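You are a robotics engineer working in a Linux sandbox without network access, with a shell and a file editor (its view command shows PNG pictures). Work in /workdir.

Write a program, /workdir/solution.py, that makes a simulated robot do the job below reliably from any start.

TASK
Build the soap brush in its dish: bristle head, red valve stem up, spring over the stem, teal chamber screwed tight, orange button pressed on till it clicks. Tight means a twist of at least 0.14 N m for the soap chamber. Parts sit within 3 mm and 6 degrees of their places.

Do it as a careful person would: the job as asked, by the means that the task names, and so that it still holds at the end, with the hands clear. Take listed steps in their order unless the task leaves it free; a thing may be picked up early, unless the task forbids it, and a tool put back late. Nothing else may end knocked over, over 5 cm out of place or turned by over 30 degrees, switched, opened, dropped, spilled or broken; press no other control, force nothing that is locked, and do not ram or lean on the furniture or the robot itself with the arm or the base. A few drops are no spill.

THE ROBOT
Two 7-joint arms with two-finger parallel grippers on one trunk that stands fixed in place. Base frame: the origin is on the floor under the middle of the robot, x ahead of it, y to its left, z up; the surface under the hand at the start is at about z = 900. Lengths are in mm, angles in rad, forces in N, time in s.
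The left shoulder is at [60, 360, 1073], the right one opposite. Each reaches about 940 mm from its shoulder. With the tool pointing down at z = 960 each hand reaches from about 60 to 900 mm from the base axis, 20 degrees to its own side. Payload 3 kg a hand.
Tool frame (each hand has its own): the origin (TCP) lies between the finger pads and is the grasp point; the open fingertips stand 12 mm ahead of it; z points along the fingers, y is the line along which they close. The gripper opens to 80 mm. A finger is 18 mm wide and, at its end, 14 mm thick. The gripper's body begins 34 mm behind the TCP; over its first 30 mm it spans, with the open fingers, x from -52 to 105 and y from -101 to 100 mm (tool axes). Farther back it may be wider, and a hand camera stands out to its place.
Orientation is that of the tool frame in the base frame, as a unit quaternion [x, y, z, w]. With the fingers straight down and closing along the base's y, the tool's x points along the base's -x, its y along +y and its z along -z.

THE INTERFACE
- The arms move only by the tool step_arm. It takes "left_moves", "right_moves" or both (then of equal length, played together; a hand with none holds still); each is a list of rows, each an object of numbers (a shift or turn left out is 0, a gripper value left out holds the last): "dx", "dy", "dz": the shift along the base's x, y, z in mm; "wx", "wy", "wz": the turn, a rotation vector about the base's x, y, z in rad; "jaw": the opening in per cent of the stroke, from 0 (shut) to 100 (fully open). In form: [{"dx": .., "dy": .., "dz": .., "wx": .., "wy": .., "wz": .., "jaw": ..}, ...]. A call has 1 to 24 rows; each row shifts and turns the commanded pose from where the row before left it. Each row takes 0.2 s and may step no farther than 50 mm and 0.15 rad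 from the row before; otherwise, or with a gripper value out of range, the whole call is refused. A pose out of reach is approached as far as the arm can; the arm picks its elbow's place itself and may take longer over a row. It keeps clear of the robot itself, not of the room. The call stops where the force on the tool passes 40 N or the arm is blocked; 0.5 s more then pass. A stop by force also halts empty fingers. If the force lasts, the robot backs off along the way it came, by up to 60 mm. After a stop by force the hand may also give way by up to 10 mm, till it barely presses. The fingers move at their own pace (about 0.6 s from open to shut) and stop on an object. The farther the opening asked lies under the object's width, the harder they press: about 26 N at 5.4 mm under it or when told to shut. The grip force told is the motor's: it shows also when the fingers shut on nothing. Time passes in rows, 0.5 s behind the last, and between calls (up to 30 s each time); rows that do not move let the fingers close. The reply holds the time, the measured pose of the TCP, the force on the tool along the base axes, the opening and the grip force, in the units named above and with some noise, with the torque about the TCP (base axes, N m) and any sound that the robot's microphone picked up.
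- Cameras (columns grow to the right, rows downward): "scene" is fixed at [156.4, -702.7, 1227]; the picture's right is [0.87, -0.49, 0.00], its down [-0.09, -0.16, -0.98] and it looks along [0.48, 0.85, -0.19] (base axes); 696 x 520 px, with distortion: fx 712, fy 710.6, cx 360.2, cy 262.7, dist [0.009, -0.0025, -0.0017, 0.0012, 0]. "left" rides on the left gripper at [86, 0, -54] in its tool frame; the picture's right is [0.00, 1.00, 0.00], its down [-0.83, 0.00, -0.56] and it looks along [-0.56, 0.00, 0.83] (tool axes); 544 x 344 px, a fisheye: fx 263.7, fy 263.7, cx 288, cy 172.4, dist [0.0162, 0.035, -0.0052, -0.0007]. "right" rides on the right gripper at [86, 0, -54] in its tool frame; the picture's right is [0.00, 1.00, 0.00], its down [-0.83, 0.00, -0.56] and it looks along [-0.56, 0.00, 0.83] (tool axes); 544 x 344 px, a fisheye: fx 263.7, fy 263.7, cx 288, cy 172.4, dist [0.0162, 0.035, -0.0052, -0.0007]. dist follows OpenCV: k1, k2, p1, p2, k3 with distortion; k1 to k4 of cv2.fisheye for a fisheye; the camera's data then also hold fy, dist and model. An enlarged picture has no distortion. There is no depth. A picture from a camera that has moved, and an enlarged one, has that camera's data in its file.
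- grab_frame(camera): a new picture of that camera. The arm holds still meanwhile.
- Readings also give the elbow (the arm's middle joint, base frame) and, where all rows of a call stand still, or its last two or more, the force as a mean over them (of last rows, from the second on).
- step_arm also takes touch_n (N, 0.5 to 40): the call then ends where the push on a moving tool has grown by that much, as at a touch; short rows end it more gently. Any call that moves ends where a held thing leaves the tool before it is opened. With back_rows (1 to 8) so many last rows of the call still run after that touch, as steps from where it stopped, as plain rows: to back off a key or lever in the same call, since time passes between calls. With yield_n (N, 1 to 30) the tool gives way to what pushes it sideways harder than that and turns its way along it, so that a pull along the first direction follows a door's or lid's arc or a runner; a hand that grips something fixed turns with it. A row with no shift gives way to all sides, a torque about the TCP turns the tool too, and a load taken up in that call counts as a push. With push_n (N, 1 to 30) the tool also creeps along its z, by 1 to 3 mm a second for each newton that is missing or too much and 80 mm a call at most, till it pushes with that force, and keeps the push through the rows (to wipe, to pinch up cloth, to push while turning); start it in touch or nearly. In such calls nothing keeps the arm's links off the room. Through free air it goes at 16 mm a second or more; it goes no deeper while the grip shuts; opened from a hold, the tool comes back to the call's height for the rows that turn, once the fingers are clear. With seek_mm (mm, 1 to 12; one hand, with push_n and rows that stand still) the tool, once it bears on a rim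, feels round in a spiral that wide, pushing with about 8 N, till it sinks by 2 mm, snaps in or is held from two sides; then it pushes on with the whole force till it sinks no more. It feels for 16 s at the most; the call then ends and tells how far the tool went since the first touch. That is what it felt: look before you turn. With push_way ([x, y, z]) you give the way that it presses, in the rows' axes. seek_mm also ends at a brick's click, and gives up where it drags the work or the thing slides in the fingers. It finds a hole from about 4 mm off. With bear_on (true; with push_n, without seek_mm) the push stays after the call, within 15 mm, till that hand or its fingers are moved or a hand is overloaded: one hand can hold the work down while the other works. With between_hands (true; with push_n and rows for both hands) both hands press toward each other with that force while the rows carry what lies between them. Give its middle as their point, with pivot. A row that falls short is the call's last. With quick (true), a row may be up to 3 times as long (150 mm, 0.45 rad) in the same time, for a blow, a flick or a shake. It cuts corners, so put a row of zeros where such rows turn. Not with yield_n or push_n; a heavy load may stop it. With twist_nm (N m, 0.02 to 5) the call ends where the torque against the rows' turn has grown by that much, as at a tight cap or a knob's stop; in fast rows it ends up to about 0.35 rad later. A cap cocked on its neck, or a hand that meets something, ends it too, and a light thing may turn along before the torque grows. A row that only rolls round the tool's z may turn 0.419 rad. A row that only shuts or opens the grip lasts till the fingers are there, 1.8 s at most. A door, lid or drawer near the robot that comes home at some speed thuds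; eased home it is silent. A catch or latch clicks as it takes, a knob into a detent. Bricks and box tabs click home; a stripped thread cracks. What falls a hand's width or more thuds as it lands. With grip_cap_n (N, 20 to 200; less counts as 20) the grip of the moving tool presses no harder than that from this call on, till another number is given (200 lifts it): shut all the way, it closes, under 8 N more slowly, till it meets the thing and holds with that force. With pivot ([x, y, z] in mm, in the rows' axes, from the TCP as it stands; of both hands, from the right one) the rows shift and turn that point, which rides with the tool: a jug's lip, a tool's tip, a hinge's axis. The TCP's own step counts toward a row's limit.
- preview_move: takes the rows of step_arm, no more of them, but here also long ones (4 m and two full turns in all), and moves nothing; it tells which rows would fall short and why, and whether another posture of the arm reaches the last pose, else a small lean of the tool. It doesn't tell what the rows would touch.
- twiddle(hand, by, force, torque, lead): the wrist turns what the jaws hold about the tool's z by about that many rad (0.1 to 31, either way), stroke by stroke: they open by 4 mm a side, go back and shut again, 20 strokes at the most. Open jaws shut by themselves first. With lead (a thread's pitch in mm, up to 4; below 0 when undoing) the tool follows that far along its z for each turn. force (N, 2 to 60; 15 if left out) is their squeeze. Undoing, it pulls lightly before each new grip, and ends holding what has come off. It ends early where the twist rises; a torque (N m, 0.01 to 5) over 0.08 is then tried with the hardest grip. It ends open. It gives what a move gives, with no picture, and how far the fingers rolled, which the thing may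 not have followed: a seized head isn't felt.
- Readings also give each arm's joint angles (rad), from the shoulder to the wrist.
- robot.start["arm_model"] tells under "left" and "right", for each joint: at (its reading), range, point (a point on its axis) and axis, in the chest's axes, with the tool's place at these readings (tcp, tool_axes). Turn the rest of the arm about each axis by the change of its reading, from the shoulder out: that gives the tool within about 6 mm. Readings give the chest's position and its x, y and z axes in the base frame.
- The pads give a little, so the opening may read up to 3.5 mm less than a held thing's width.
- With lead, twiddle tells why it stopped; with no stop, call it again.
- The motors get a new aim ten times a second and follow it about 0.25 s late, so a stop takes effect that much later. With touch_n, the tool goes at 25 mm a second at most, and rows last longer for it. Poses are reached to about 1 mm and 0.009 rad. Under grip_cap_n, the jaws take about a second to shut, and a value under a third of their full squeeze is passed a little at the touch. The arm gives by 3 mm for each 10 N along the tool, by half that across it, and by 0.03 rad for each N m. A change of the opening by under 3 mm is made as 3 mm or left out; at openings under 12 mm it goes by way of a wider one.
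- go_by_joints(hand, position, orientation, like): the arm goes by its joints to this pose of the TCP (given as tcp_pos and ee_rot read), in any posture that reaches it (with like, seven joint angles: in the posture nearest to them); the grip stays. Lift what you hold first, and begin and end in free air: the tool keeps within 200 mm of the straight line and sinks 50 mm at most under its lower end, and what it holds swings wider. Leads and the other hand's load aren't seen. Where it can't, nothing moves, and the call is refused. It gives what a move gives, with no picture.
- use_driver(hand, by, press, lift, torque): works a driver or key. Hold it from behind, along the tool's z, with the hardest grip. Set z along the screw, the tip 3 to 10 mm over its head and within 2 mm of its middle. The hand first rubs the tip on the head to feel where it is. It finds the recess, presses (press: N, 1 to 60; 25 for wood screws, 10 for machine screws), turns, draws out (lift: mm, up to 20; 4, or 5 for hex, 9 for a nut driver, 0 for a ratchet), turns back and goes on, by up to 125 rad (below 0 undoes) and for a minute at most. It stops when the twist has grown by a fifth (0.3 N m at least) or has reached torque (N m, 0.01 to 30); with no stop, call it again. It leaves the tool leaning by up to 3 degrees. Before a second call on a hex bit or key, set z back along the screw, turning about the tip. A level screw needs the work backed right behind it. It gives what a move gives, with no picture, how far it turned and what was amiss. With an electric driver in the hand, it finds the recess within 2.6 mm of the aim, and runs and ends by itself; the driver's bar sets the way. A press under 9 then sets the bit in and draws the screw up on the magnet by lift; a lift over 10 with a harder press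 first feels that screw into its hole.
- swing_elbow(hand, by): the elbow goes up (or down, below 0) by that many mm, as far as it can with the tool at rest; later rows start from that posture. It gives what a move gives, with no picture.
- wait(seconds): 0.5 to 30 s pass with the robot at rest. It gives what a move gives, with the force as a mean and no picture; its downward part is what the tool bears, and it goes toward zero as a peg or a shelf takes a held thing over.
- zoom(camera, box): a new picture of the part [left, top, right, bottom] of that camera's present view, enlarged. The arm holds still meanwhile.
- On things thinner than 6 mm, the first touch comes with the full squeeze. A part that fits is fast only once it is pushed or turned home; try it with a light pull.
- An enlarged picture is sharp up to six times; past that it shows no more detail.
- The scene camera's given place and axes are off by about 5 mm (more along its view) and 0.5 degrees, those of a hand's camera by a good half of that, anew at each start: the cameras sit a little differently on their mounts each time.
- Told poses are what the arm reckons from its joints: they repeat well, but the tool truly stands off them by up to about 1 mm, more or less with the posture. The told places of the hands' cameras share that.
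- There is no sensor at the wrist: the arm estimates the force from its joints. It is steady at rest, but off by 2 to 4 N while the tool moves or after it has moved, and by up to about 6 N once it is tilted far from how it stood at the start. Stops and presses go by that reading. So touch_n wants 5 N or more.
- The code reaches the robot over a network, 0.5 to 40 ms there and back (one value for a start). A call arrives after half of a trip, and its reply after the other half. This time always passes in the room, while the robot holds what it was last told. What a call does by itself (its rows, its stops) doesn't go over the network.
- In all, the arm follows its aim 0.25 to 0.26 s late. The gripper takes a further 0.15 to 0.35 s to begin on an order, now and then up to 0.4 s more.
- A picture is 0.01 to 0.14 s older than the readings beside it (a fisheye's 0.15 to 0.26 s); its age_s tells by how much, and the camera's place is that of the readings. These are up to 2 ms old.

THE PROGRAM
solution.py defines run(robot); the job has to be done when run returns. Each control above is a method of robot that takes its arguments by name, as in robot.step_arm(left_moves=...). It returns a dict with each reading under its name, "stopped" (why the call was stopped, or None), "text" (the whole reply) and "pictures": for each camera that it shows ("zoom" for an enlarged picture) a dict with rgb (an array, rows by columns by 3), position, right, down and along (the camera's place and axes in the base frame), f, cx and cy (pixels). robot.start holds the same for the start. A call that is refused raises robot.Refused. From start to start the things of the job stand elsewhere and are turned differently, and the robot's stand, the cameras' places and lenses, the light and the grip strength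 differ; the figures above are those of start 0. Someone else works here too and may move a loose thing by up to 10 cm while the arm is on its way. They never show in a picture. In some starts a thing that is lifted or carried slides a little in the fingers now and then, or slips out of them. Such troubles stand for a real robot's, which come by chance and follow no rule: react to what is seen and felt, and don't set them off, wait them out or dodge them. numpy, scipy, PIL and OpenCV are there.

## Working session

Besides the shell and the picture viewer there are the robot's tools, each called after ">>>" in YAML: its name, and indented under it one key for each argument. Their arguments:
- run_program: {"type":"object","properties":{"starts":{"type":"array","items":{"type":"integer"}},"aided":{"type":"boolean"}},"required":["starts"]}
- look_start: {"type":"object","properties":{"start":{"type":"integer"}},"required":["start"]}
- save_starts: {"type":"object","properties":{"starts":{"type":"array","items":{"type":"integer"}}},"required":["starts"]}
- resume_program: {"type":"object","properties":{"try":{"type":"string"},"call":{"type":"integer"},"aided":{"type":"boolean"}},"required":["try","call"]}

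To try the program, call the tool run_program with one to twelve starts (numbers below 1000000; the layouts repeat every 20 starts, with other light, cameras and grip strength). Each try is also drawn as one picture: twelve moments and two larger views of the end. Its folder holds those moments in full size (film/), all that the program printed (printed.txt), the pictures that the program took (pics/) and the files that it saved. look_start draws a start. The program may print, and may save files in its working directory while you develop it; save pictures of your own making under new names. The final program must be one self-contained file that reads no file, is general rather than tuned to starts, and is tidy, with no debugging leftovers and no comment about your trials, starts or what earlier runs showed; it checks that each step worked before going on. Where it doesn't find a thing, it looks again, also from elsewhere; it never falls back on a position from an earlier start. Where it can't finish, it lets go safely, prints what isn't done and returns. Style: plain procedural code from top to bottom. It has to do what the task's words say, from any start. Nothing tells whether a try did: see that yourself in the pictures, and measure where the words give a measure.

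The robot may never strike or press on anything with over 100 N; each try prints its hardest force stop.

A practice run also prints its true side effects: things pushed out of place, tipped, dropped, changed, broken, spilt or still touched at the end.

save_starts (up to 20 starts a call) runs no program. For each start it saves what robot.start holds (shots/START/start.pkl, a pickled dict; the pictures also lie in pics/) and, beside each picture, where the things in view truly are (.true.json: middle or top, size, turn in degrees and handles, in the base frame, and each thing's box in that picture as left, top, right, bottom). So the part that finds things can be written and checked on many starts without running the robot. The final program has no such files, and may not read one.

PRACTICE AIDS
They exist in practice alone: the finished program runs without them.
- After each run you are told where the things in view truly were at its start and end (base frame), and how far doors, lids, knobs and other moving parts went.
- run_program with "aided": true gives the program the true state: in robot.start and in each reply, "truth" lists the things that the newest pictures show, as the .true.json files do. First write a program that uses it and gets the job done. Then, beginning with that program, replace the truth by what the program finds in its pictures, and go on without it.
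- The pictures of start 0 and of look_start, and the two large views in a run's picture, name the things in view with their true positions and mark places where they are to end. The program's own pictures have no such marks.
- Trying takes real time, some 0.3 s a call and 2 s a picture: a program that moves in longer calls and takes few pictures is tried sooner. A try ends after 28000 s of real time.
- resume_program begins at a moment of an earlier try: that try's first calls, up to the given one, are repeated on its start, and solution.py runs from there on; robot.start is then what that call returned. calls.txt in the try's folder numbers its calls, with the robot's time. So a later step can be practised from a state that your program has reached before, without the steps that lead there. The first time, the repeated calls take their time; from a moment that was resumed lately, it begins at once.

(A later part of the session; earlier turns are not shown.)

```bash
cd /workdir && grep -n "centre(" dev/main.py && sed -n 1,420p dev/main.py
```

```text
1129:def centre(tolerance):
1171:            centre(1.2)
1176:    centre(1.5)
"""Builds the soap brush in its dish: head, valve, spring, chamber (screwed tight) and button.

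Every part is round, so it is found and measured by fitting its known outline to the sharp edges in
enlarged pictures of the hands' cameras. Lengths are in mm; a pose is a 4 x 4 matrix whose origin is
the middle of the part's foot and whose z is the part's axis.
"""
import cv2
import numpy as np
from scipy.spatial import cKDTree
from scipy.spatial.transform import Rotation as Rot

TABLE = 900.0
UP = np.array([0.0, 0.0, 1.0])
SIDE = {'left': 1, 'right': -1}
MOUNT_AXES = np.array([[0, 1, 0], [-0.829, 0, -0.5592], [-0.5592, 0, 0.829]])
MOUNT_PLACE = np.array([86.0, 0.0, -54.0])

# Profiles as (radius, height over the foot, kind of edge), from the foot outward and up.
HIDDEN, SHARP, SMOOTH = 0, 1, 2
SHAPES = {
    'dish': [(0, 0, 0), (34, 0, 0), (43.1, 16, 1), (39, 16, 1), (30.5, 5, 1), (0, 5, 0)],
    'head': [(0, 0, 0), (27.9, 0, 0), (25, 21, 0), (27.05, 21, 1), (27.05, 33, 1), (26.2, 34.3, 1),
             (17.75, 34.3, 0), (17.75, 44.55, 1), (16.55, 46, 1), (10.85, 46, 1), (9.4, 44.4, 1), (9.4, 34, 0),
             (0, 34, 0)],
    'valve': [(0, 0, 0), (8, 0, 0), (8.85, 0.85, 1), (8.85, 18, 1), (4, 18, 1), (4.05, 41.9, 2), (2.5, 44, 1),
              (0, 44, 0)],
    'spring': [(5.6, 0, 0), (7.2, 0, 0), (7.2, 24, 0), (5.6, 24, 0)],
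    'chamber': [(19, 0, 0), (25.95, 0.2, 1), (26.05, 39.9, 1), (23.55, 46.9, 2), (20.05, 52, 1), (15.1, 52, 1),
                (14, 50.4, 1), (14, 40, 0), (19, 30, 0)],
    'button': [(0, 0, 0), (13, 0, 1), (13, 5.9, 0), (20.05, 5.9, 1), (20.05, 15.9, 2), (16.1, 20.9, 2), (9, 23, 2),
               (0, 23.5, 2)],
}
COILS, WIRE_RADIUS = 6, 0.8
RADIUS = {name: max(r for r, _, _ in shape) for name, shape in SHAPES.items()}
HEIGHT = {name: max(z for _, z, _ in shape) for name, shape in SHAPES.items()}
TINT_HEIGHT = dict(dish=5, head=30, bristles=4, valve=12, spring=12, chamber=20, button=12)

# The share of each part's outline that usually lies on sharp edges. The quality of a fit is measured against
# that; FAIR is enough for it to count, SURE puts it beyond doubt.
USUAL_FIT = dict(dish=0.6, head=0.48, valve=0.56, spring=0.44, chamber=0.56, button=0.72)
FAIR, SURE = 0.48, 0.8

# For each part: what it goes on, its foot's height over the counter there, and how it is gripped.
BASE = dict(head='dish', valve='head', spring='valve', chamber='head', button='chamber')
SEAT = dict(head=5, valve=39, spring=57, chamber=45, button=86)
GRIP_HEIGHT = dict(head=34, valve=35, spring=21, chamber=29, button=19)
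GRIP_WIDTH = dict(head=54, valve=8, spring=15, chamber=52, button=40)
OPENING = dict(head=74, valve=28, spring=24, chamber=72, button=54)
THREAD_TURNS, THREAD_PITCH = 2, 3.0

now = {}        # the robot and its latest readings
aim = {}        # each hand's commanded pose
offsets = {}    # how far each hand's camera sits from its told place, in tool axes
places = {}     # each part's pose
views = {}      # the picture in which it was last seen
tops = []       # the heights to which parts at rest have reached
vacated = []    # places on the counter from which an upright part was taken
missing = {}    # for each part that has to be searched for, where to begin
misses = []     # where a part was expected and not seen, as (name, place)
barred = []     # turns of the hand that did not work out, as (name of the part worked at, yaw)
load = {}       # the part that is being carried: its name, hand, pose in the tool, and where to set it down
built = []      # the parts that sit in the dish
done = set()    # 'tight' once the chamber is, 'clicked' once the button has


class Trouble(Exception):
    """A step did not work out and has to be tried anew."""


# ---------------------------------------------------------------- geometry

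def pose_at(place, turn=None):
    pose = np.eye(4)
    pose[:3, 3] = place
    if turn is not None:
        pose[:3, :3] = turn.as_matrix()
    return pose


def turn_of(pose):
    return Rot.from_matrix(pose[:3, :3])


def into(pose, points):
    return (points - pose[:3, 3]) @ pose[:3, :3]


def out_of(pose, points):
    return points @ pose[:3, :3].T + pose[:3, 3]


def nudged(pose, change, height):
    """The pose shifted, and turned about the point at that height on its axis, in the base's axes."""
    middle = out_of(pose, height * UP)
    return pose_at(middle + change[:3], Rot.from_rotvec(change[3:])) @ pose_at(-middle) @ pose


def raised(pose, height):
    return pose_at((height - pose[2, 3]) * UP) @ pose


def apart(a, b):
    return np.hypot(*(a[:2, 3] - b[:2, 3]))


def tilt_of(pose):
    return np.degrees(np.arccos(np.clip(pose[2, 2], -1, 1)))


def lying(pose):
    return 45 < tilt_of(pose) < 135


def wrapped(angle):
    return (angle + np.pi) % (2 * np.pi) - np.pi


def grid(*spans):
    """All points of a regular grid; each of its axes is given as (half span, step)."""
    axes = [np.linspace(-half, half, 2 * int(half / step) + 1) for half, step in spans]
    return np.stack(np.meshgrid(*axes), -1).reshape(-1, len(spans))


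def solid_table(shape):
    table = np.zeros((560, 460), np.uint8)
    corners = np.array([(r, z) for r, z, _ in shape]) * 10 + [0, 10]
    cv2.fillPoly(table, [corners.round().astype(np.int32)], 1)
    return cv2.erode(table, np.ones((3, 3), np.uint8)).astype(bool)


SOLIDS = {name: solid_table(shape) for name, shape in SHAPES.items()}
MOUNT = pose_at(MOUNT_PLACE, Rot.from_matrix(MOUNT_AXES.T))


def inside(name, pose, points):
    p = into(pose, points)
    r = np.minimum(np.hypot(p[..., 0], p[..., 1]) * 10, 459).astype(int)
    return SOLIDS[name][np.clip(p[..., 2] * 10 + 10, 0, 559).astype(int), r]


def skin(name, pose):
    """Points all over a part."""
    a = np.linspace(0, 2 * np.pi, 16, endpoint=False)
    return out_of(pose, np.vstack([np.c_[r * np.cos(a), r * np.sin(a), z + 0 * a] for r, z, _ in SHAPES[name]]))


def bottom_of(name, pose):
    return skin(name, pose)[:, 2].min()


def grounded(name, pose):
    return pose_at((TABLE - bottom_of(name, pose)) * UP) @ pose


def top_of(names):
    return max(skin(name, places[name])[:, 2].max() for name in names)


def fingertips(opening):
    tips = grid((9, 4.5), (7, 3.5), (0, 1)) + [0, opening / 2 + 7, 12]
    return np.vstack([tips, tips * [1, -1, 1]])


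def underside():
    """Points on the side of the gripper's body and of its camera that faces the work."""
    row = grid((0, 1), (20, 10), (0, 1))
    return np.vstack([grid((20, 20), (100, 20), (0, 1)) + [0, 0, -34], row + [-53, 0, -42], row + [105, 0, -44]])


def hand_boxes(opening):
    """The corners of boxes round one finger, its link, the gripper's body, its fittings and the wrist."""
    jaw = opening / 2
    return np.array([[(-9, jaw + 0.8, -12), (9, jaw + 15, 12)], [(-11, jaw + 4, -34), (11, jaw + 28, -8)],
                     [(-20, -1, -55), (20, 101, -34)], [(-30, -1, -110), (30, 101, -55)],
                     [(-53, -1, -95), (112, 26, -43)], [(-60, -1, -270), (60, 60, -110)]])


def hand_gap(tool, opening, points):
    """How near the hand comes to any of these points."""
    p = into(tool, points)
    p[:, 1] = abs(p[:, 1])
    return min(np.maximum(low - p, p - high).max(1).min() for low, high in hand_boxes(opening))


# ---------------------------------------------------------------- seeing

def read_picture(raw, hand):
    """A picture with its sharp edges and with the poses of its camera and tool."""
    image = np.sqrt(raw['rgb'].astype(np.float32) + 6)
    slopes = []
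    for width in (0.9, 2.5):
        soft = cv2.GaussianBlur(image, (0, 0), width)
        slopes.append((cv2.Sobel(soft, cv2.CV_32F, 1, 0) + 1j * cv2.Sobel(soft, cv2.CV_32F, 0, 1)) / 8)
    fine, coarse = (np.linalg.norm(s, axis=2).astype(np.float32) for s in slopes)
    angle = np.angle((slopes[0] ** 2).sum(2)).astype(np.float32)
    v, u = np.indices(fine.shape, np.float32)
    du, dv = np.cos(angle / 2), np.sin(angle / 2)
    ahead, behind = (cv2.remap(fine, u + k * du, v + k * dv, cv2.INTER_LINEAR) for k in (1, -1))
    sharp = np.maximum(fine - 1.25 * coarse, 0)
    grain = 3 * np.percentile(fine, 20) + 0.02
    weight = ((fine >= ahead) & (fine > behind)) * sharp ** 2 / (sharp ** 2 + grain ** 2)
    weight[:3] = weight[-3:] = weight[:, :3] = weight[:, -3:] = 0
    strong = weight > 0.3
    shift = (ahead - behind)[strong] / (2 * (2 * fine - ahead - behind)[strong])
    edges = np.c_[u[strong] + shift * du[strong], v[strong] + shift * dv[strong],
                  3 * np.cos(angle[strong]), 3 * np.sin(angle[strong])]
    turn = Rot.from_matrix(np.array([raw['right'], raw['down'], raw['along']]).T)
    camera = pose_at(now[hand + '_tcp_pos'] + turn.apply(MOUNT_AXES @ (MOUNT_PLACE + offsets.get(hand, 0))), turn)
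    return dict(rgb=raw['rgb'], f=float(raw['f']), centre=(float(raw['cx']), float(raw['cy'])), camera=camera,
                tool=tool_pose(hand), opening=now[hand + '_opening'], holding=load.get('name'),
                slack=0 if hand in offsets else 11,
                field=np.dstack([weight * np.cos(angle), weight * np.sin(angle)]).astype(np.float32),
                edges=edges, weights=weight[strong], tree=cKDTree(edges), cache={})


def project(pic, points):
    p = into(pic['camera'], points)
    return pic['centre'] + pic['f'] * p[..., :2] / np.maximum(p[..., 2:], 1)


def in_view(pic, points):
    pixels = project(pic, points)
    return ((pixels > 3) & (pixels < np.array(pic['rgb'].shape[1::-1]) - 4)).all(-1)


def values_at(pic, image, points):
    shown = in_view(pic, points)
    u, v = (project(pic, points) * shown[:, None]).astype(int).T
    return image[v, u] * shown


def behind_hand(pic, points):
    rays = into(pic['tool'], points) - MOUNT_PLACE
    rays[:, 1] = abs(rays[:, 1])
    crossings = (hand_boxes(pic['opening'])[:4, ..., None] - MOUNT_PLACE[:, None]) / (rays.T + 1e-9)
    enter, leave = crossings.min(1).max(1), crossings.max(1).min(1)
    return ((0 < enter) & (enter < np.minimum(leave, 1))).any(0)


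def tint(pic, name):
    """Where the picture has the part's colour (for the spring: its dense, glinting edges), from 0 to 1."""
    r, g, b = np.moveaxis(cv2.blur(pic['rgb'], (3, 3)).astype(np.float32) + 5, 2, 0)
    if name == 'spring':
        contrast = cv2.morphologyEx(np.sqrt(g), cv2.MORPH_GRADIENT, np.ones((15, 15), np.uint8))
        mask = (cv2.blur(np.linalg.norm(pic['field'], axis=2), (15, 15)) > 0.09) & (contrast > 2.5)
    elif name == 'valve':
        mask = (r > 1.35 * g) & (r > 1.3 * b) & (g < 1.5 * b)
    elif name == 'button':
        mask = (r > 1.1 * g) & (g > 1.25 * b)
    elif name == 'chamber':
        mask = (g > 1.4 * r) & (b > 1.4 * r)
    elif name == 'bristles':
        mask = cv2.dilate(np.uint8((g > 50) & (r < 1.25 * g) & (r > 1.1 * b) & (g > 1.1 * b)), np.ones((5, 5)))
    else:
        mask = (g > 50) & (r > 0.65 * g) & (r < 1.2 * g) & (b > 0.7 * g)
    return cv2.blur(mask.astype(np.float32), (7, 7))


def wire_outline(eye, spacing):
    """Both edges of the spring's wire: on its near side, and all round the closed end that faces the eye."""
    radius, ends = RADIUS['spring'] - WIRE_RADIUS, [WIRE_RADIUS, HEIGHT['spring'] - WIRE_RADIUS]
    turn = np.arange(-1, COILS + 1, spacing / (2 * np.pi * radius))
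    angle = 2 * np.pi * turn
    wire = np.c_[radius * np.cos(angle), radius * np.sin(angle), np.interp(turn, [0, COILS], ends)]
    ways, rays = np.gradient(wire, axis=0) / spacing, eye - wire
    across = np.cross(ways, rays)
    across *= WIRE_RADIUS / np.linalg.norm(across, axis=1, keepdims=True)
    seen = ((wire * rays)[:, :2].sum(1) > 0) | ((turn > COILS) if rays[-1, 2] > 0 else (turn < 0) & (eye[2] < 0))
    return np.vstack([(wire + across)[seen], (wire - across)[seen]]), np.vstack([ways[seen]] * 2)


def outline(name, eye, spacing):
    """Points and directions of the edges that a part shows to an eye, all in the part's own frame."""
    if name == 'spring':
        return wire_outline(eye, spacing)
    shape = np.array(SHAPES[name], float)
    away, side = np.hypot(*eye[:2]) + 1e-6, np.arctan2(eye[1], eye[0])
    normals = np.diff(shape[:, 1::-1], axis=0) * [1, -1]
    lines = []
    for k, (r, z, kind) in enumerate(shape):
        if kind == HIDDEN or r == 0:
            continue
        a = side + np.linspace(0, 2 * np.pi, int(2 * np.pi * r / spacing) + 4, endpoint=False)
        if kind == SMOOTH:
            facing = normals[k - 1:k + 1] @ [away * np.cos(a - side) - r, np.full_like(a, eye[2] - z)]
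            a = a[facing[0] * facing[1] < 0]
        lines.append(np.c_[r * np.cos(a), r * np.sin(a), z + 0 * a, -np.sin(a), np.cos(a), 0 * a])
        if shape[k + 1, 2] == HIDDEN or normals[k, 0] <= 0:
            continue
        graze = (r - normals[k, 1] * (eye[2] - z) / normals[k, 0]) / away
        if abs(graze) < 1:
            for a in side + np.arccos(graze) * np.array([1, -1]):
                start, end = np.c_[shape[k:k + 2, :1] * [np.cos(a), np.sin(a)], shape[k:k + 2, 1]]
                length = np.linalg.norm(end - start)
                count = int(length / spacing + 0.5)
                t = (np.arange(count)[:, None] + 0.5) / max(count, 1)
                lines.append(np.c_[start + t * (end - start), 0 * t + (end - start) / length])
    lines = np.vstack(lines)
    return lines[:, :3], lines[:, 3:]


def seen_outline(pic, name, pose, spacing):
    """The points of a part's outline that nothing hides, and the outline's normals in the picture."""
    eye = pic['camera'][:3, 3]
    points, ways = outline(name, into(pose, eye), spacing)
    points, ways = out_of(pose, points), ways @ pose[:3, :3].T
    rays = (eye - points) / np.linalg.norm(eye - points, axis=1, keepdims=True)
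    steps = np.r_[np.arange(0.7, 6, 0.6), np.arange(6, 60, 2.0), np.arange(60, 150, 4.0)]
    seen = in_view(pic, points) & ~behind_hand(pic, points)
    for other, other_pose in {**places, name: pose}.items():
        if np.linalg.norm(other_pose[:3, 3] - pose[:3, 3]) < 170 and not name == other == 'spring':
            seen &= ~inside(other, other_pose, points + steps[:, None, None] * rays).any(0)
    if name == pic['holding'] == 'button':
        # The button is soft, and as narrow as the grip makes it.
        across = pic['tool'][:3, 1]
        points -= np.outer((points - pose[:3, 3]) @ across, across) * (1 - (pic['opening'] + 1.2) / GRIP_WIDTH[name])
    along = project(pic, points + 0.01 * ways) - project(pic, points)
    normals = along[:, ::-1] * [1, -1] / (np.linalg.norm(along, axis=1, keepdims=True) + 1e-12)
    return points[seen], normals[seen]


def coloured(pic, name, pose):
    """Whether the part's colour shows beside its outline."""
    points, _ = seen_outline(pic, name, pose, 1.0)
    return values_at(pic, cv2.dilate(tint(pic, name), np.ones((9, 9))), points).sum() > 0.3 * len(points)


def doubled(normals):
    """Directions with their angles doubled, so that opposite ones are alike."""
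    return np.c_[normals[:, 0] ** 2 - normals[:, 1] ** 2, 2 * normals[:, 0] * normals[:, 1]]


def best_of(fits):
    return max(fits, key=lambda fit: fit[1])


def spins(name, pose):
    """The pose turned about its own axis, which matters for the spring alone."""
    return [pose @ pose_at(0, Rot.from_euler('z', angle)) for angle in np.arange(6 if name == 'spring' else 1) * 1.05]


def slide(pic, name, poses, shifts, blur):
    """The pose and shift that together lay the outline best on edges of like direction, and the score."""
    if blur not in pic['cache']:
        field = cv2.GaussianBlur(pic['field'], (0, 0), blur) * blur * 2.5
        pic['cache'][blur] = field / np.maximum(np.linalg.norm(field, axis=2, keepdims=True), 1)
    fits, moves = [(poses[0], 0.0)], (shifts @ pic['camera'][:3, :3]).T.astype(np.float32)
    for pose in poses:
        points, normals = seen_outline(pic, name, pose, min(blur, RADIUS[name] / 4))
        if len(points) > 15:
            x, y, z = into(pic['camera'], points).T.astype(np.float32)[:, None] + moves[..., None]
            u, v = x * pic['f'] / z + pic['centre'][0], y * pic['f'] / z + pic['centre'][1]
            found = cv2.remap(pic['cache'][blur], u, v, cv2.INTER_LINEAR)
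            scores = found.reshape(len(shifts), -1) @ doubled(normals).ravel().astype(np.float32)
            fits.append((pose_at(shifts[scores.argmax()]) @ pose, scores.max() / np.sqrt(len(points))))
    return best_of(fits)


def refine(pic, name, pose, shifts, turns=()):
    """Fits a pose to the edges by blending in these shifts and turns, each of a likely size; gives its quality too."""
    turns = [*turns, 0.3 * pose[:3, 2] * (name == 'spring')]
    changes = np.array([[*shift, 0, 0, 0] for shift in shifts] + [[0, 0, 0, *turn] for turn in turns])
    amounts, middle = np.zeros(len(changes)), HEIGHT[name] / 2
    for reach in (2.5, 2.0, 1.5, 1.2, 1.2):
        trial = nudged(pose, amounts @ changes, middle)
        points, normals = seen_outline(pic, name, trial, 1.0)
        if len(points) < 3.5 * RADIUS[name]:
            return pose, 0.0
        own, pixels = into(trial, points), project(pic, points)
        distance, nearest = pic['tree'].query(np.c_[pixels, 3 * doubled(normals)])
        trust = pic['weights'][nearest] * np.exp(-0.5 * (distance / reach) ** 2)
        errors = ((pic['edges'][nearest, :2] - pixels) * normals).sum(1)
        moved = [out_of(nudged(pose, amounts @ changes + change / 1000, middle), own) for change in changes]
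        slopes = 1000 * ((project(pic, np.array(moved)) - pixels) * normals).sum(2)
        amounts += np.linalg.solve(slopes * trust @ slopes.T + np.eye(len(amounts)), slopes * trust @ errors - amounts)
    # Edges that all run one way, as those of furniture do, prove nothing.
    variety = 1 - np.linalg.norm(trust @ doubled(normals)) / (trust.sum() + 1e-9)
    return nudged(pose, amounts @ changes, middle), trust.mean() / USUAL_FIT[name] * min(variety / 0.15, 1)


def sight_axes(pic, name, pose):
    """Two directions across the line of sight to a part, and the one along it."""
    ray = out_of(pose, HEIGHT[name] / 2 * UP) - pic['camera'][:3, 3]
    ray /= np.linalg.norm(ray)
    down = np.cross(ray, pic['camera'][:3, 0])
    down /= np.linalg.norm(down)
    return np.array([np.cross(down, ray), down, ray])


def fit_near(pic, name, guess, span, rise=0.0):
    """Fits a part within span of the guess and within rise of its height; one that lies may have turned too."""
    pose, axes = guess, sight_axes(pic, name, guess) if rise else np.eye(3)
    for blur, across, along, turn in ((3.0, (span, 0.75), (1.3 * rise, 2), (0.27, 0.09)),
                                      (1.2, (1.2, 0.24), (min(rise, 2), 0.5), (0.05, 0.025))):
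        starts = [nudged(spun, np.r_[0, 0, 0, angle * UP], HEIGHT[name] / 2)
                  for spun in spins(name, pose) for angle in (grid(turn)[:, 0] if lying(guess) else [0])]
        pose, _ = slide(pic, name, starts, grid(across, across, along) @ axes, blur)
    return refine(pic, name, pose, np.diag([2, 2, rise]), [0.1 * UP * lying(guess)])


def fit_resting(pic, name, guess, span, rise=0.0):
    """Fits a part at about the height of the guess or, failing that, at another one above the counter."""
    fits = [fit_near(pic, name, guess, span, rise + pic['slack'])]
    if 0.15 < fits[0][1] < SURE:
        pose, quality = fit_near(pic, name, fits[0][0], 5, rise=16)
        if -4 - pic['slack'] < bottom_of(name, pose) - TABLE < max(bottom_of(name, guess) - TABLE, 10) + 16:
            fits.append((pose, quality - 0.12))
    return best_of(fits)


def fit_askew(pic, name, guess):
    """Fits a part near its seat, where it may also sit too high or tilted."""
    fits, rough = [fit_resting(pic, name, guess, 9)], []
    most, axes = 1.12 if name == 'valve' else 0.7, sight_axes(pic, name, guess)
    for tilt in grid((most, 0.139), (most, 0.139)) if fits[0][1] < SURE else []:
        start = nudged(guess, np.r_[0, 0, 3 + 12 * np.linalg.norm(tilt), tilt, 0], 0)
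        # Seen end on, the spring's coils would fit any ring.
        if np.linalg.norm(tilt) < 1.04 * most and (name != 'spring' or -start[:3, 2] @ axes[2] < 0.88):
            rough.append(slide(pic, name, spins(name, start), grid((11, 1), (11, 1), (10, 2.5)) @ axes, 4.0))
    for start, _ in sorted(rough, key=lambda fit: -fit[1])[:12]:
```

```bash
cd /workdir && sed -n 420,830p dev/main.py
```

```text
    for start, _ in sorted(rough, key=lambda fit: -fit[1])[:12]:
        pose, _ = fit_near(pic, name, start, 2, rise=5)
        pose, quality = refine(pic, name, pose, 2 * np.eye(3), 0.05 * np.eye(3)[:2])
        fits.append((pose, quality - 0.12))
    pose, quality = best_of(fits)
    return pose, quality * coloured(pic, name, pose)


def fit_held(pic, name, guess):
    """Fits the part in the fingers, which may have slid or turned since it was last seen."""
    x, y, z = pic['tool'][:3, :3].T
    sinking = guess[:3, 2] if abs(guess[:3, 2] @ z) > 0.7 else z
    pose, _ = slide(pic, name, spins(name, guess), grid((0.7, 0.35), (1.4, 0.35)) @ [y, sinking], 2.0)
    pose, quality = refine(pic, name, pose, [0.5 * y, 0.5 * sinking])
    if quality > 0.65 and np.linalg.norm((pose - guess)[:3, 3]) < 1.3:
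        return pose, quality
    fits, usual = [(pose, quality)], len(seen_outline(pic, name, guess, 1.0)[0]) + 1
    for swing in np.radians(np.arange(-28, 29, 4)):
        pose = nudged(guess, np.r_[-4 * UP, swing * y], into(guess, pic['tool'][:3, 3])[2])
        pose, _ = slide(pic, name, spins(name, pose), grid((9, 0.7), (0.7, 0.7), (12, 0.7)) @ [x, y, z], 3.0)
        pose, quality = refine(pic, name, pose, [x, y, z], [0.01 * x, 0.03 * y])
        shown = min(len(seen_outline(pic, name, pose, 1.0)[0]) / usual, 1)
        fits.append((pose, quality * np.sqrt(shown) - 0.08 - 0.2 * abs(swing)))
    return best_of(fits)


def rests(name, toppled):
    """The poses in which a part can rest on the counter, with its middle over the origin."""
    turns = [(0, 0)]
    if toppled and name != 'dish':
        turns += [(90, heading) for heading in range(0, 180 if name == 'spring' else 360, 12)]
    if toppled and name == 'head':
        turns += [(129, heading) for heading in range(0, 360, 12)]
    if toppled and name in ('head', 'chamber', 'button'):
        turns += [(180, 0)]
    turns = [Rot.from_euler('yz', turn, degrees=True) for turn in turns]
    return [grounded(name, pose_at(0, turn) @ pose_at(-HEIGHT[name] / 2 * UP)) for turn in turns]


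def spot(pic, name, toppled):
    """The likeliest pose of a part that rests on the counter, anywhere in the picture, and its quality."""
    step, colours = max(1.5, RADIUS[name] / 12), {kind: tint(pic, kind) for kind in (name, 'bristles')}
    spots = grid((520, step), (520, step), (0, 1)) + pic['camera'][:3, 3] * [1, 1, 0]
    spots = spots[spots[:, 0] > 180]
    for corner in grid((RADIUS[name], RADIUS[name]), (RADIUS[name], RADIUS[name]), (0, 1))[::2]:
        spots = spots[in_view(pic, spots + 0.7 * corner + (TABLE + 10) * UP)]
    for other, pose in places.items():
        if other not in built and other != load.get('name'):
            spots = spots[np.hypot(*(spots - out_of(pose, HEIGHT[other] / 2 * UP))[:, :2].T) > RADIUS[other]]
    wrong = [np.hypot(*(spots - place)[:, :2].T) < 15 for other, place in misses if other == name]
    spots = spots[sum(wrong, np.zeros(len(spots))) < 2]
    found = []
    for rest in rests(name, toppled):
        kind = 'bristles' if name == 'head' and tilt_of(rest) > 45 else name
        likely = spots[values_at(pic, colours[kind], spots + out_of(rest, TINT_HEIGHT[kind] * UP)) > 0.5]
        tiles = np.round(likely[:, :2] / 50) @ [1000, 1]
        for tile in np.unique(tiles):
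            chosen = likely[tiles == tile]
            found.append(slide(pic, name, [pose_at(chosen.mean(0)) @ rest], chosen - chosen.mean(0), 1.4 * step))
    found.sort(key=lambda fit: -fit[1])
    fits = [((None, 0.0), 0.0)]
    for guess, _ in found[:6 if toppled else 3]:
        pose, quality = fit_resting(pic, name, guess, 3)
        shown = in_view(pic, skin(name, pose)) & ~behind_hand(pic, skin(name, pose))
        if shown.mean() > 0.8 and coloured(pic, name, pose):
            # Of two poses that fit alike, the one that explains more edges is the likelier.
            fits.append(((pose, quality), quality * np.sqrt(len(seen_outline(pic, name, pose, 1.0)[0]))))
    return best_of(fits)[0]


# ---------------------------------------------------------------- moving

def call(name, **arguments):
    """Calls the robot, and keeps track of the readings, of the button's click and of the part that is carried."""
    reply = getattr(now['robot'], name)(**arguments)
    now.update(reply)
    if 'tight' in done and 'snap' in str(reply.get('heard')):
        done.add('clicked')
    if load:
        places[load['name']] = tool_pose(load['hand']) @ load['held']
        if now[load['hand'] + '_opening'] < 3 or 'left the tool' in str(reply.get('stopped')):
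            dropped = load['name']
            load.clear()
            forget(dropped)
            raise Trouble(f'the {dropped} slipped out of the fingers')
    return reply


def tool_pose(hand):
    return pose_at(now[hand + '_tcp_pos'], Rot.from_quat(now[hand + '_ee_rot']))


def tool_turn(yaw, lean=0.0):
    """Fingers down, the camera looking along yaw, and the fingers leaning that way by lean."""
    return Rot.from_euler('ZY', [yaw, -lean]) * Rot.from_quat([0, 1, 0, 0])


def shoulder(hand):
    return np.array([60.0, 360.0 * SIDE[hand], 1073.0])


def bearing(hand, place):
    x, y, _ = place - shoulder(hand)
    return np.arctan2(y, x)


def middle_yaw(hand, place):
    """The yaw at which the last joint is in the middle of its range."""
    return bearing(hand, place) - SIDE[hand] * np.pi / 4


def yaw_of(hand, tool):
    middle = middle_yaw(hand, tool[:3, 3])
    return middle + wrapped(np.arctan2(-tool[0, 1], tool[1, 1]) - middle)


def stretch(hand, tool):
    """The distance from shoulder to wrist at this pose of the tool; the straight arm spans 719."""
    flange = tool[:3, 3] - 207 * tool[:3, 2] - shoulder(hand)
    along = flange @ tool[:3, 2]
    return np.hypot(along, np.linalg.norm(flange - along * tool[:3, 2]) - 88)


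def play(hand, rows, **options):
    """Plays the rows; returns why they were stopped, or None."""
    try:
        for first in range(0, len(rows), 24):
            stopped = call('step_arm', **{hand + '_moves': rows[first:first + 24]}, **options)['stopped']
            if stopped:
                break
    finally:
        aim[hand] = tool_pose(hand)
    return stopped


def move(hand, goal, step=30.0, touch=None):
    """Moves the tool straight to the goal. With touch, it may end at a touch and tells whether it did."""
    start = aim[hand]
    yaws = yaw_of(hand, start), yaw_of(hand, goal)
    leans = [Rot.from_euler('z', -yaw) * turn_of(pose) for yaw, pose in zip(yaws, (start, goal))]
    lean, shift = (leans[1] * leans[0].inv()).as_rotvec(), goal[:3, 3] - start[:3, 3]
    count = int(max(np.linalg.norm(shift) / step, np.hypot(yaws[1] - yaws[0], np.linalg.norm(lean)) / 0.14)) + 1
    turns = [Rot.from_euler('z', yaws[0] + t * (yaws[1] - yaws[0])) * Rot.from_rotvec(t * lean) * leans[0]
             for t in np.linspace(0, 1, count + 1)]
    rows = [dict(zip(('dx', 'dy', 'dz', 'wx', 'wy', 'wz'), np.r_[shift / count, (b * a.inv()).as_rotvec()].tolist()))
            for a, b in zip(turns, turns[1:])]
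    stopped = play(hand, rows, touch_n=touch) if touch else play(hand, rows + [{}, {}])
    if touch and stopped and 'as was asked' in stopped:
        return True
    short = goal[:3, 3] - aim[hand][:3, 3]
    if stopped or np.linalg.norm(short) > 6:
        raise Trouble(f'the {hand} hand did not get there ({stopped or "out of reach"})')
    aim[hand] = pose_at(-short / 2) @ goal
    return False


def set_jaw(hand, opening):
    if abs(now[hand + '_opening'] - opening) > 3:
        call('step_arm', **{hand + '_moves': [dict(jaw=opening / 0.8)]})


def clear_level(hand, tool):
    """The height at which the tool, so turned, takes itself and its load over the tops of all parts."""
    points = [fingertips(80), underside()]
    if load.get('hand') == hand:
        points.append(skin(load['name'], load['held']))
    return max([TABLE + HEIGHT['chamber']] + tops) + 14 - (np.vstack(points) @ tool[2, :3]).min()


def lift_clear(hand):
    level = clear_level(hand, aim[hand])
    if aim[hand][2, 3] < level - 2:
        move(hand, raised(aim[hand], level))


def travel(hand, goal):
    """Goes to the goal, or as low over it as clears the tops of all parts, with the other hand out of the way."""
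    other = 'left' if hand == 'right' else 'right'
    park = pose_at([380, 440 * SIDE[other], 1220], tool_turn(0))
    if apart(aim[other], park) > 20:
        lift_clear(other)
        move(other, park, step=45)
    level = max(clear_level(hand, aim[hand]), clear_level(hand, goal))
    if aim[hand][2, 3] < level - 2:
        move(hand, raised(aim[hand], level))
    if (turn_of(aim[hand]).inv() * turn_of(goal)).magnitude() > 0.6:
        # A hand that leans far cannot be swung about freely, so it goes upright in between.
        for end in [pose for pose in (aim[hand], goal) if tilt_of(pose) < 135]:
            move(hand, pose_at([*end[:2, 3], level], tool_turn(yaw_of(hand, end))))
    move(hand, raised(goal, max(goal[2, 3], level)))


def snap(hand, points, margin):
    """An enlarged picture of these points and of a margin round them, from the hand's fisheye camera."""
    lens = now['robot'].start['pictures'][hand]
    x, y, z = into(tool_pose(hand) @ MOUNT, np.vstack([points + margin * way for way in [*np.eye(3), *-np.eye(3)]])).T
    off_axis = np.hypot(x, y) + 1e-9
    angle = np.minimum(np.arctan2(off_axis, z), 1.3)
    bent = angle * np.polyval([*lens['dist'][::-1], 1], angle ** 2)
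    pixels = np.c_[x, y] * (lens['f'] * bent / off_axis)[:, None] + [lens['cx'], lens['cy']]
    size = np.array(lens['rgb'].shape[1::-1])
    half = int(np.clip(np.ptp(pixels, axis=0).max() / 2, 55, 125))
    middle = np.clip((pixels.min(0) + pixels.max(0)) / 2, half, size - half).astype(int)
    reply = call('zoom', camera=hand, box=np.r_[middle - half, middle + half].tolist())
    return read_picture(reply['pictures']['zoom'], hand)


# ---------------------------------------------------------------- finding

def handiest(place, height):
    """The hand at work, unless the other one reaches over that place much better."""
    over = raised(pose_at(place, tool_turn(0)), height)
    return load.get('hand') or min(SIDE, key=lambda h: max(stretch(h, over), 660) + 20 * (aim[h][2, 3] > 1200))


def lookout(hand, place, swing, height, back=0.0):
    """A pose in reach from which the hand's camera looks at the place; swing turns it off the arm's direction."""
    yaw = bearing(hand, place) + SIDE[hand] * swing
    tool = raised(pose_at(place - back * np.array([np.cos(yaw), np.sin(yaw), 0]), tool_turn(yaw)), height)
    while stretch(hand, tool) > 700:
        toward = (shoulder(hand) - tool[:3, 3]) * [1, 1, 0]
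        tool = pose_at(5 * toward / np.linalg.norm(toward)) @ tool
    return tool


def over_brush(hand, swing):
    return lookout(hand, places['dish'][:3, 3], swing, max(TABLE + 100, max(tops) + 28))


def note_place(name, pose, pic):
    """Keeps a part's new pose; if the dish has been moved, whatever is built in it has gone along."""
    if name == 'dish' and built and apart(pose, places['head']) > 9:
        shift = (pose - places['head'])[:3, 3] * [1, 1, 0]
        places.update({other: pose_at(shift) @ places[other] for other in built})
    places[name], views[name] = pose, pic
    tops.append(top_of([name]))
    missing.pop(name, None)


def forget(name):
    missing[name] = out_of(places.pop(name), HEIGHT[name] / 2 * UP) * [1, 1, 0] + TABLE * UP


def miss(name):
    """Forgets a loose part's place and notes it, so that a thing which only looks like the part is passed over."""
    if name not in built:
        forget(name)
        misses.append((name, missing[name]))


def work_area():
    return raised(np.mean([*places.values(), *vacated], axis=0), TABLE)


def patches(hand, around):
    """Enlarged pictures of the counter that together fill the camera's view, beginning around this place."""
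    camera = tool_pose(hand) @ MOUNT
    rays = (turn_of(camera) * Rot.from_rotvec(grid((0.36, 0.36), (0.72, 0.36), (0, 1)))).apply(UP)
    middles = camera[:3, 3] + rays * (TABLE - camera[2, 3]) / rays[:, 2:]
    for middle in sorted(middles, key=lambda middle: np.linalg.norm(middle - around)):
        if np.linalg.norm(middle - around) < 450:
            yield snap(hand, middle[None], 0.36 * np.linalg.norm(middle - camera[:3, 3]))


def note_sighting(name, sightings):
    pose, _, pic = best_of(sightings)
    note_place(name, grounded(name, pose) if bottom_of(name, pose) < TABLE + 3 + pic['slack'] else pose, pic)


def search():
    """Searches the counter from several sides, till each missing part is seen beyond doubt or from two of them."""
    around, sightings = np.mean(list(missing.values()), axis=0), {name: [] for name in missing}
    hand = handiest(around, TABLE + 100)
    set_jaw(hand, 80)
    for sweep, swing in enumerate((0, -1.5, 1.1, -0.3, -2.7)):
        if places and (sweep > 2 or any(name not in views for name in missing)):
            around = work_area()[:3, 3]
        travel(hand, lookout(hand, around, swing, TABLE + 240, back=110 * max(np.cos(swing), 0)))
        for pic in patches(hand, around):
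            for name in list(missing):
                pose, quality = spot(pic, name, toppled=name in views or sweep > 2)
                if quality > 0.55:
                    alike = [seen for seen in sightings[name]
                             if apart(seen[0], pose) < 15 and apart(seen[2]['camera'], pic['camera']) > 30]
                    sightings[name].append((pose, quality, pic))
                    if quality > SURE or alike:
                        note_sighting(name, alike + [(pose, quality, pic)])
            if not missing:
                return
    for name in [name for name in missing if sightings[name]]:
        note_sighting(name, sightings[name])
    if missing:
        misses.clear()
        raise Trouble('cannot see the ' + ', '.join(missing))


def look_at(hand, name, rise=0.0):
    """Measures a resting part from where the hand is."""
    pic = snap(hand, skin(name, places[name]), 24 if name not in built else 12)
    pose, quality = fit_resting(pic, name, places[name], 15, rise)
    if quality < FAIR:
        miss(name)
        barred.append((name, yaw_of(hand, aim[hand])))
        raise Trouble(f'the {name} is not where it was seen')
    note_place(name, pose, pic)


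def calibrate(hand):
    """Finds the camera's true place on the hand: seen from all sides, the dish has to stay where it is."""
    if hand in offsets:
        return
    rows, seen = [], []
    for swing in (0.7, -0.7, -2.0):
        travel(hand, over_brush(hand, swing))
        look_at(hand, 'dish')
        rows.append(np.c_[np.eye(3)[:, :2], -views['dish']['tool'][:3, :3]])
        seen.append(places['dish'][:3, 3] - TABLE * UP)
        places['dish'] = raised(places['dish'], TABLE)
    rows, seen = np.vstack(rows), np.concatenate(seen)
    answer = np.linalg.lstsq(rows, seen, rcond=None)[0]
    if abs(rows @ answer - seen).max() > 1.0:
        raise Trouble('the dish moved while it was being measured')
    offsets[hand] = answer[2:]
    places['dish'] = pose_at([*answer[:2], TABLE])


def go_over_brush():
    """Brings a hand over the dish, to look at the brush or to work on it; gives that hand."""
    hand = handiest(places['dish'][:3, 3], TABLE + 110)
    calibrate(hand)
    goal = over_brush(hand, 0)
    if np.linalg.norm((goal - aim[hand])[:3, 3]) > 15 or tilt_of(aim[hand]) < 170:
        travel(hand, goal)
    return hand


def seat_of(name):
    return pose_at([*places[BASE[name]][:2, 3], TABLE + SEAT[name]])


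def examine(hand, name):
    """Looks, from up to three sides, whether the part is seated in the brush, sits askew there or is gone."""
    seat, fits = seat_of(name), []
    for swing in (0, -1.4, 0.9):
        if swing:
            travel(hand, over_brush(hand, swing))
        pic = snap(hand, skin(name, seat), 19)
        fits.append((*fit_askew(pic, name, places[name] if name in built else seat), pic))
        if fits[-1][1] > SURE:
            break
    pose, quality, pic = best_of(fits)
    if quality > FAIR:
        note_place(name, pose, pic)
        if tilt_of(pose) < 5 and apart(pose, seat) < (7 if name == 'head' else 3) and pose[2, 3] < seat[2, 3] + 3:
            if name not in built:
                built.append(name)
            return True
    # Parts that are fastened to each other stay together, whether they are seen or not.
    if ('clicked' if name == 'button' else 'tight') not in done:
        while name in built[:-1]:
            forget(built.pop())
        if name in built:
            built.pop()
        if quality <= FAIR and name in places:
            forget(name)
    return False


def review():
    """Looks whether a part that was lost near the brush has fallen into it, and goes over what has been built."""
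    lost = [name for name in list(BASE)[len(built):][:1]
            if name in missing and apart(pose_at(missing[name]), places['dish']) < 90]
    tops.extend(TABLE + SEAT[name] + HEIGHT[name] + 8 for name in lost)
    hand = go_over_brush()
    look_at(hand, 'dish')
    for name in lost:
        examine(hand, name)
    covered = 'chamber' in places and apart(places['chamber'], places['dish']) < 25
    for name in list(built):
        if not (covered and name in ('valve', 'spring')) and not examine(hand, name):
            break


# ---------------------------------------------------------------- handling

def clutter(name, tool):
    """How much of the counter under the lowest parts of the hand looks bright, as things lying there do."""
    pic, share = views[name], 0.0
    if 'bright' not in pic:
        green = cv2.medianBlur(pic['rgb'][..., 1], 9)
        pic['bright'] = cv2.dilate((green > 1.3 * np.percentile(green, 30) + 30).astype(np.uint8), None)
    for points in (fingertips(OPENING[name] + 6), underside()):
        points = out_of(tool, points)
        points = points[points[:, 2] < TABLE + 22] * [1, 1, 0]
        if len(points):
            share += np.mean([values_at(pic, pic['bright'], points + (TABLE + z) * UP) for z in (4, 18)])
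    return share


def strain(hand, tool, opening, beside):
    """How ill a pose suits the arm and the parts around it, other than those it works beside; 100 won't do."""
    others = [skin(other, pose) for other, pose in places.items() if other not in beside and apart(pose, tool) < 330]
    gap = hand_gap(tool, opening, np.vstack(others)) if others else np.inf
    low = out_of(tool, underside())[:, 2].min() - TABLE
    far = max(stretch(hand, tool), stretch(hand, pose_at(50 * UP) @ tool))
    yaw = yaw_of(hand, tool)
    cost = 100 * (far > 708 or gap < 2 or low < 6 or abs(yaw - middle_yaw(hand, tool[:3, 3])) > 2.7)
    cost += max(far - 670, 0) / 8 + max(14 - gap, 0) + 0.6 * max(26 - low, 0)
    cost += sum(5 * np.cos(yaw - bad) ** 2 for other, bad in barred if other == beside[0])
    if tilt_of(tool) > 135:
        return cost + abs(yaw - bearing(hand, tool[:3, 3]))
```

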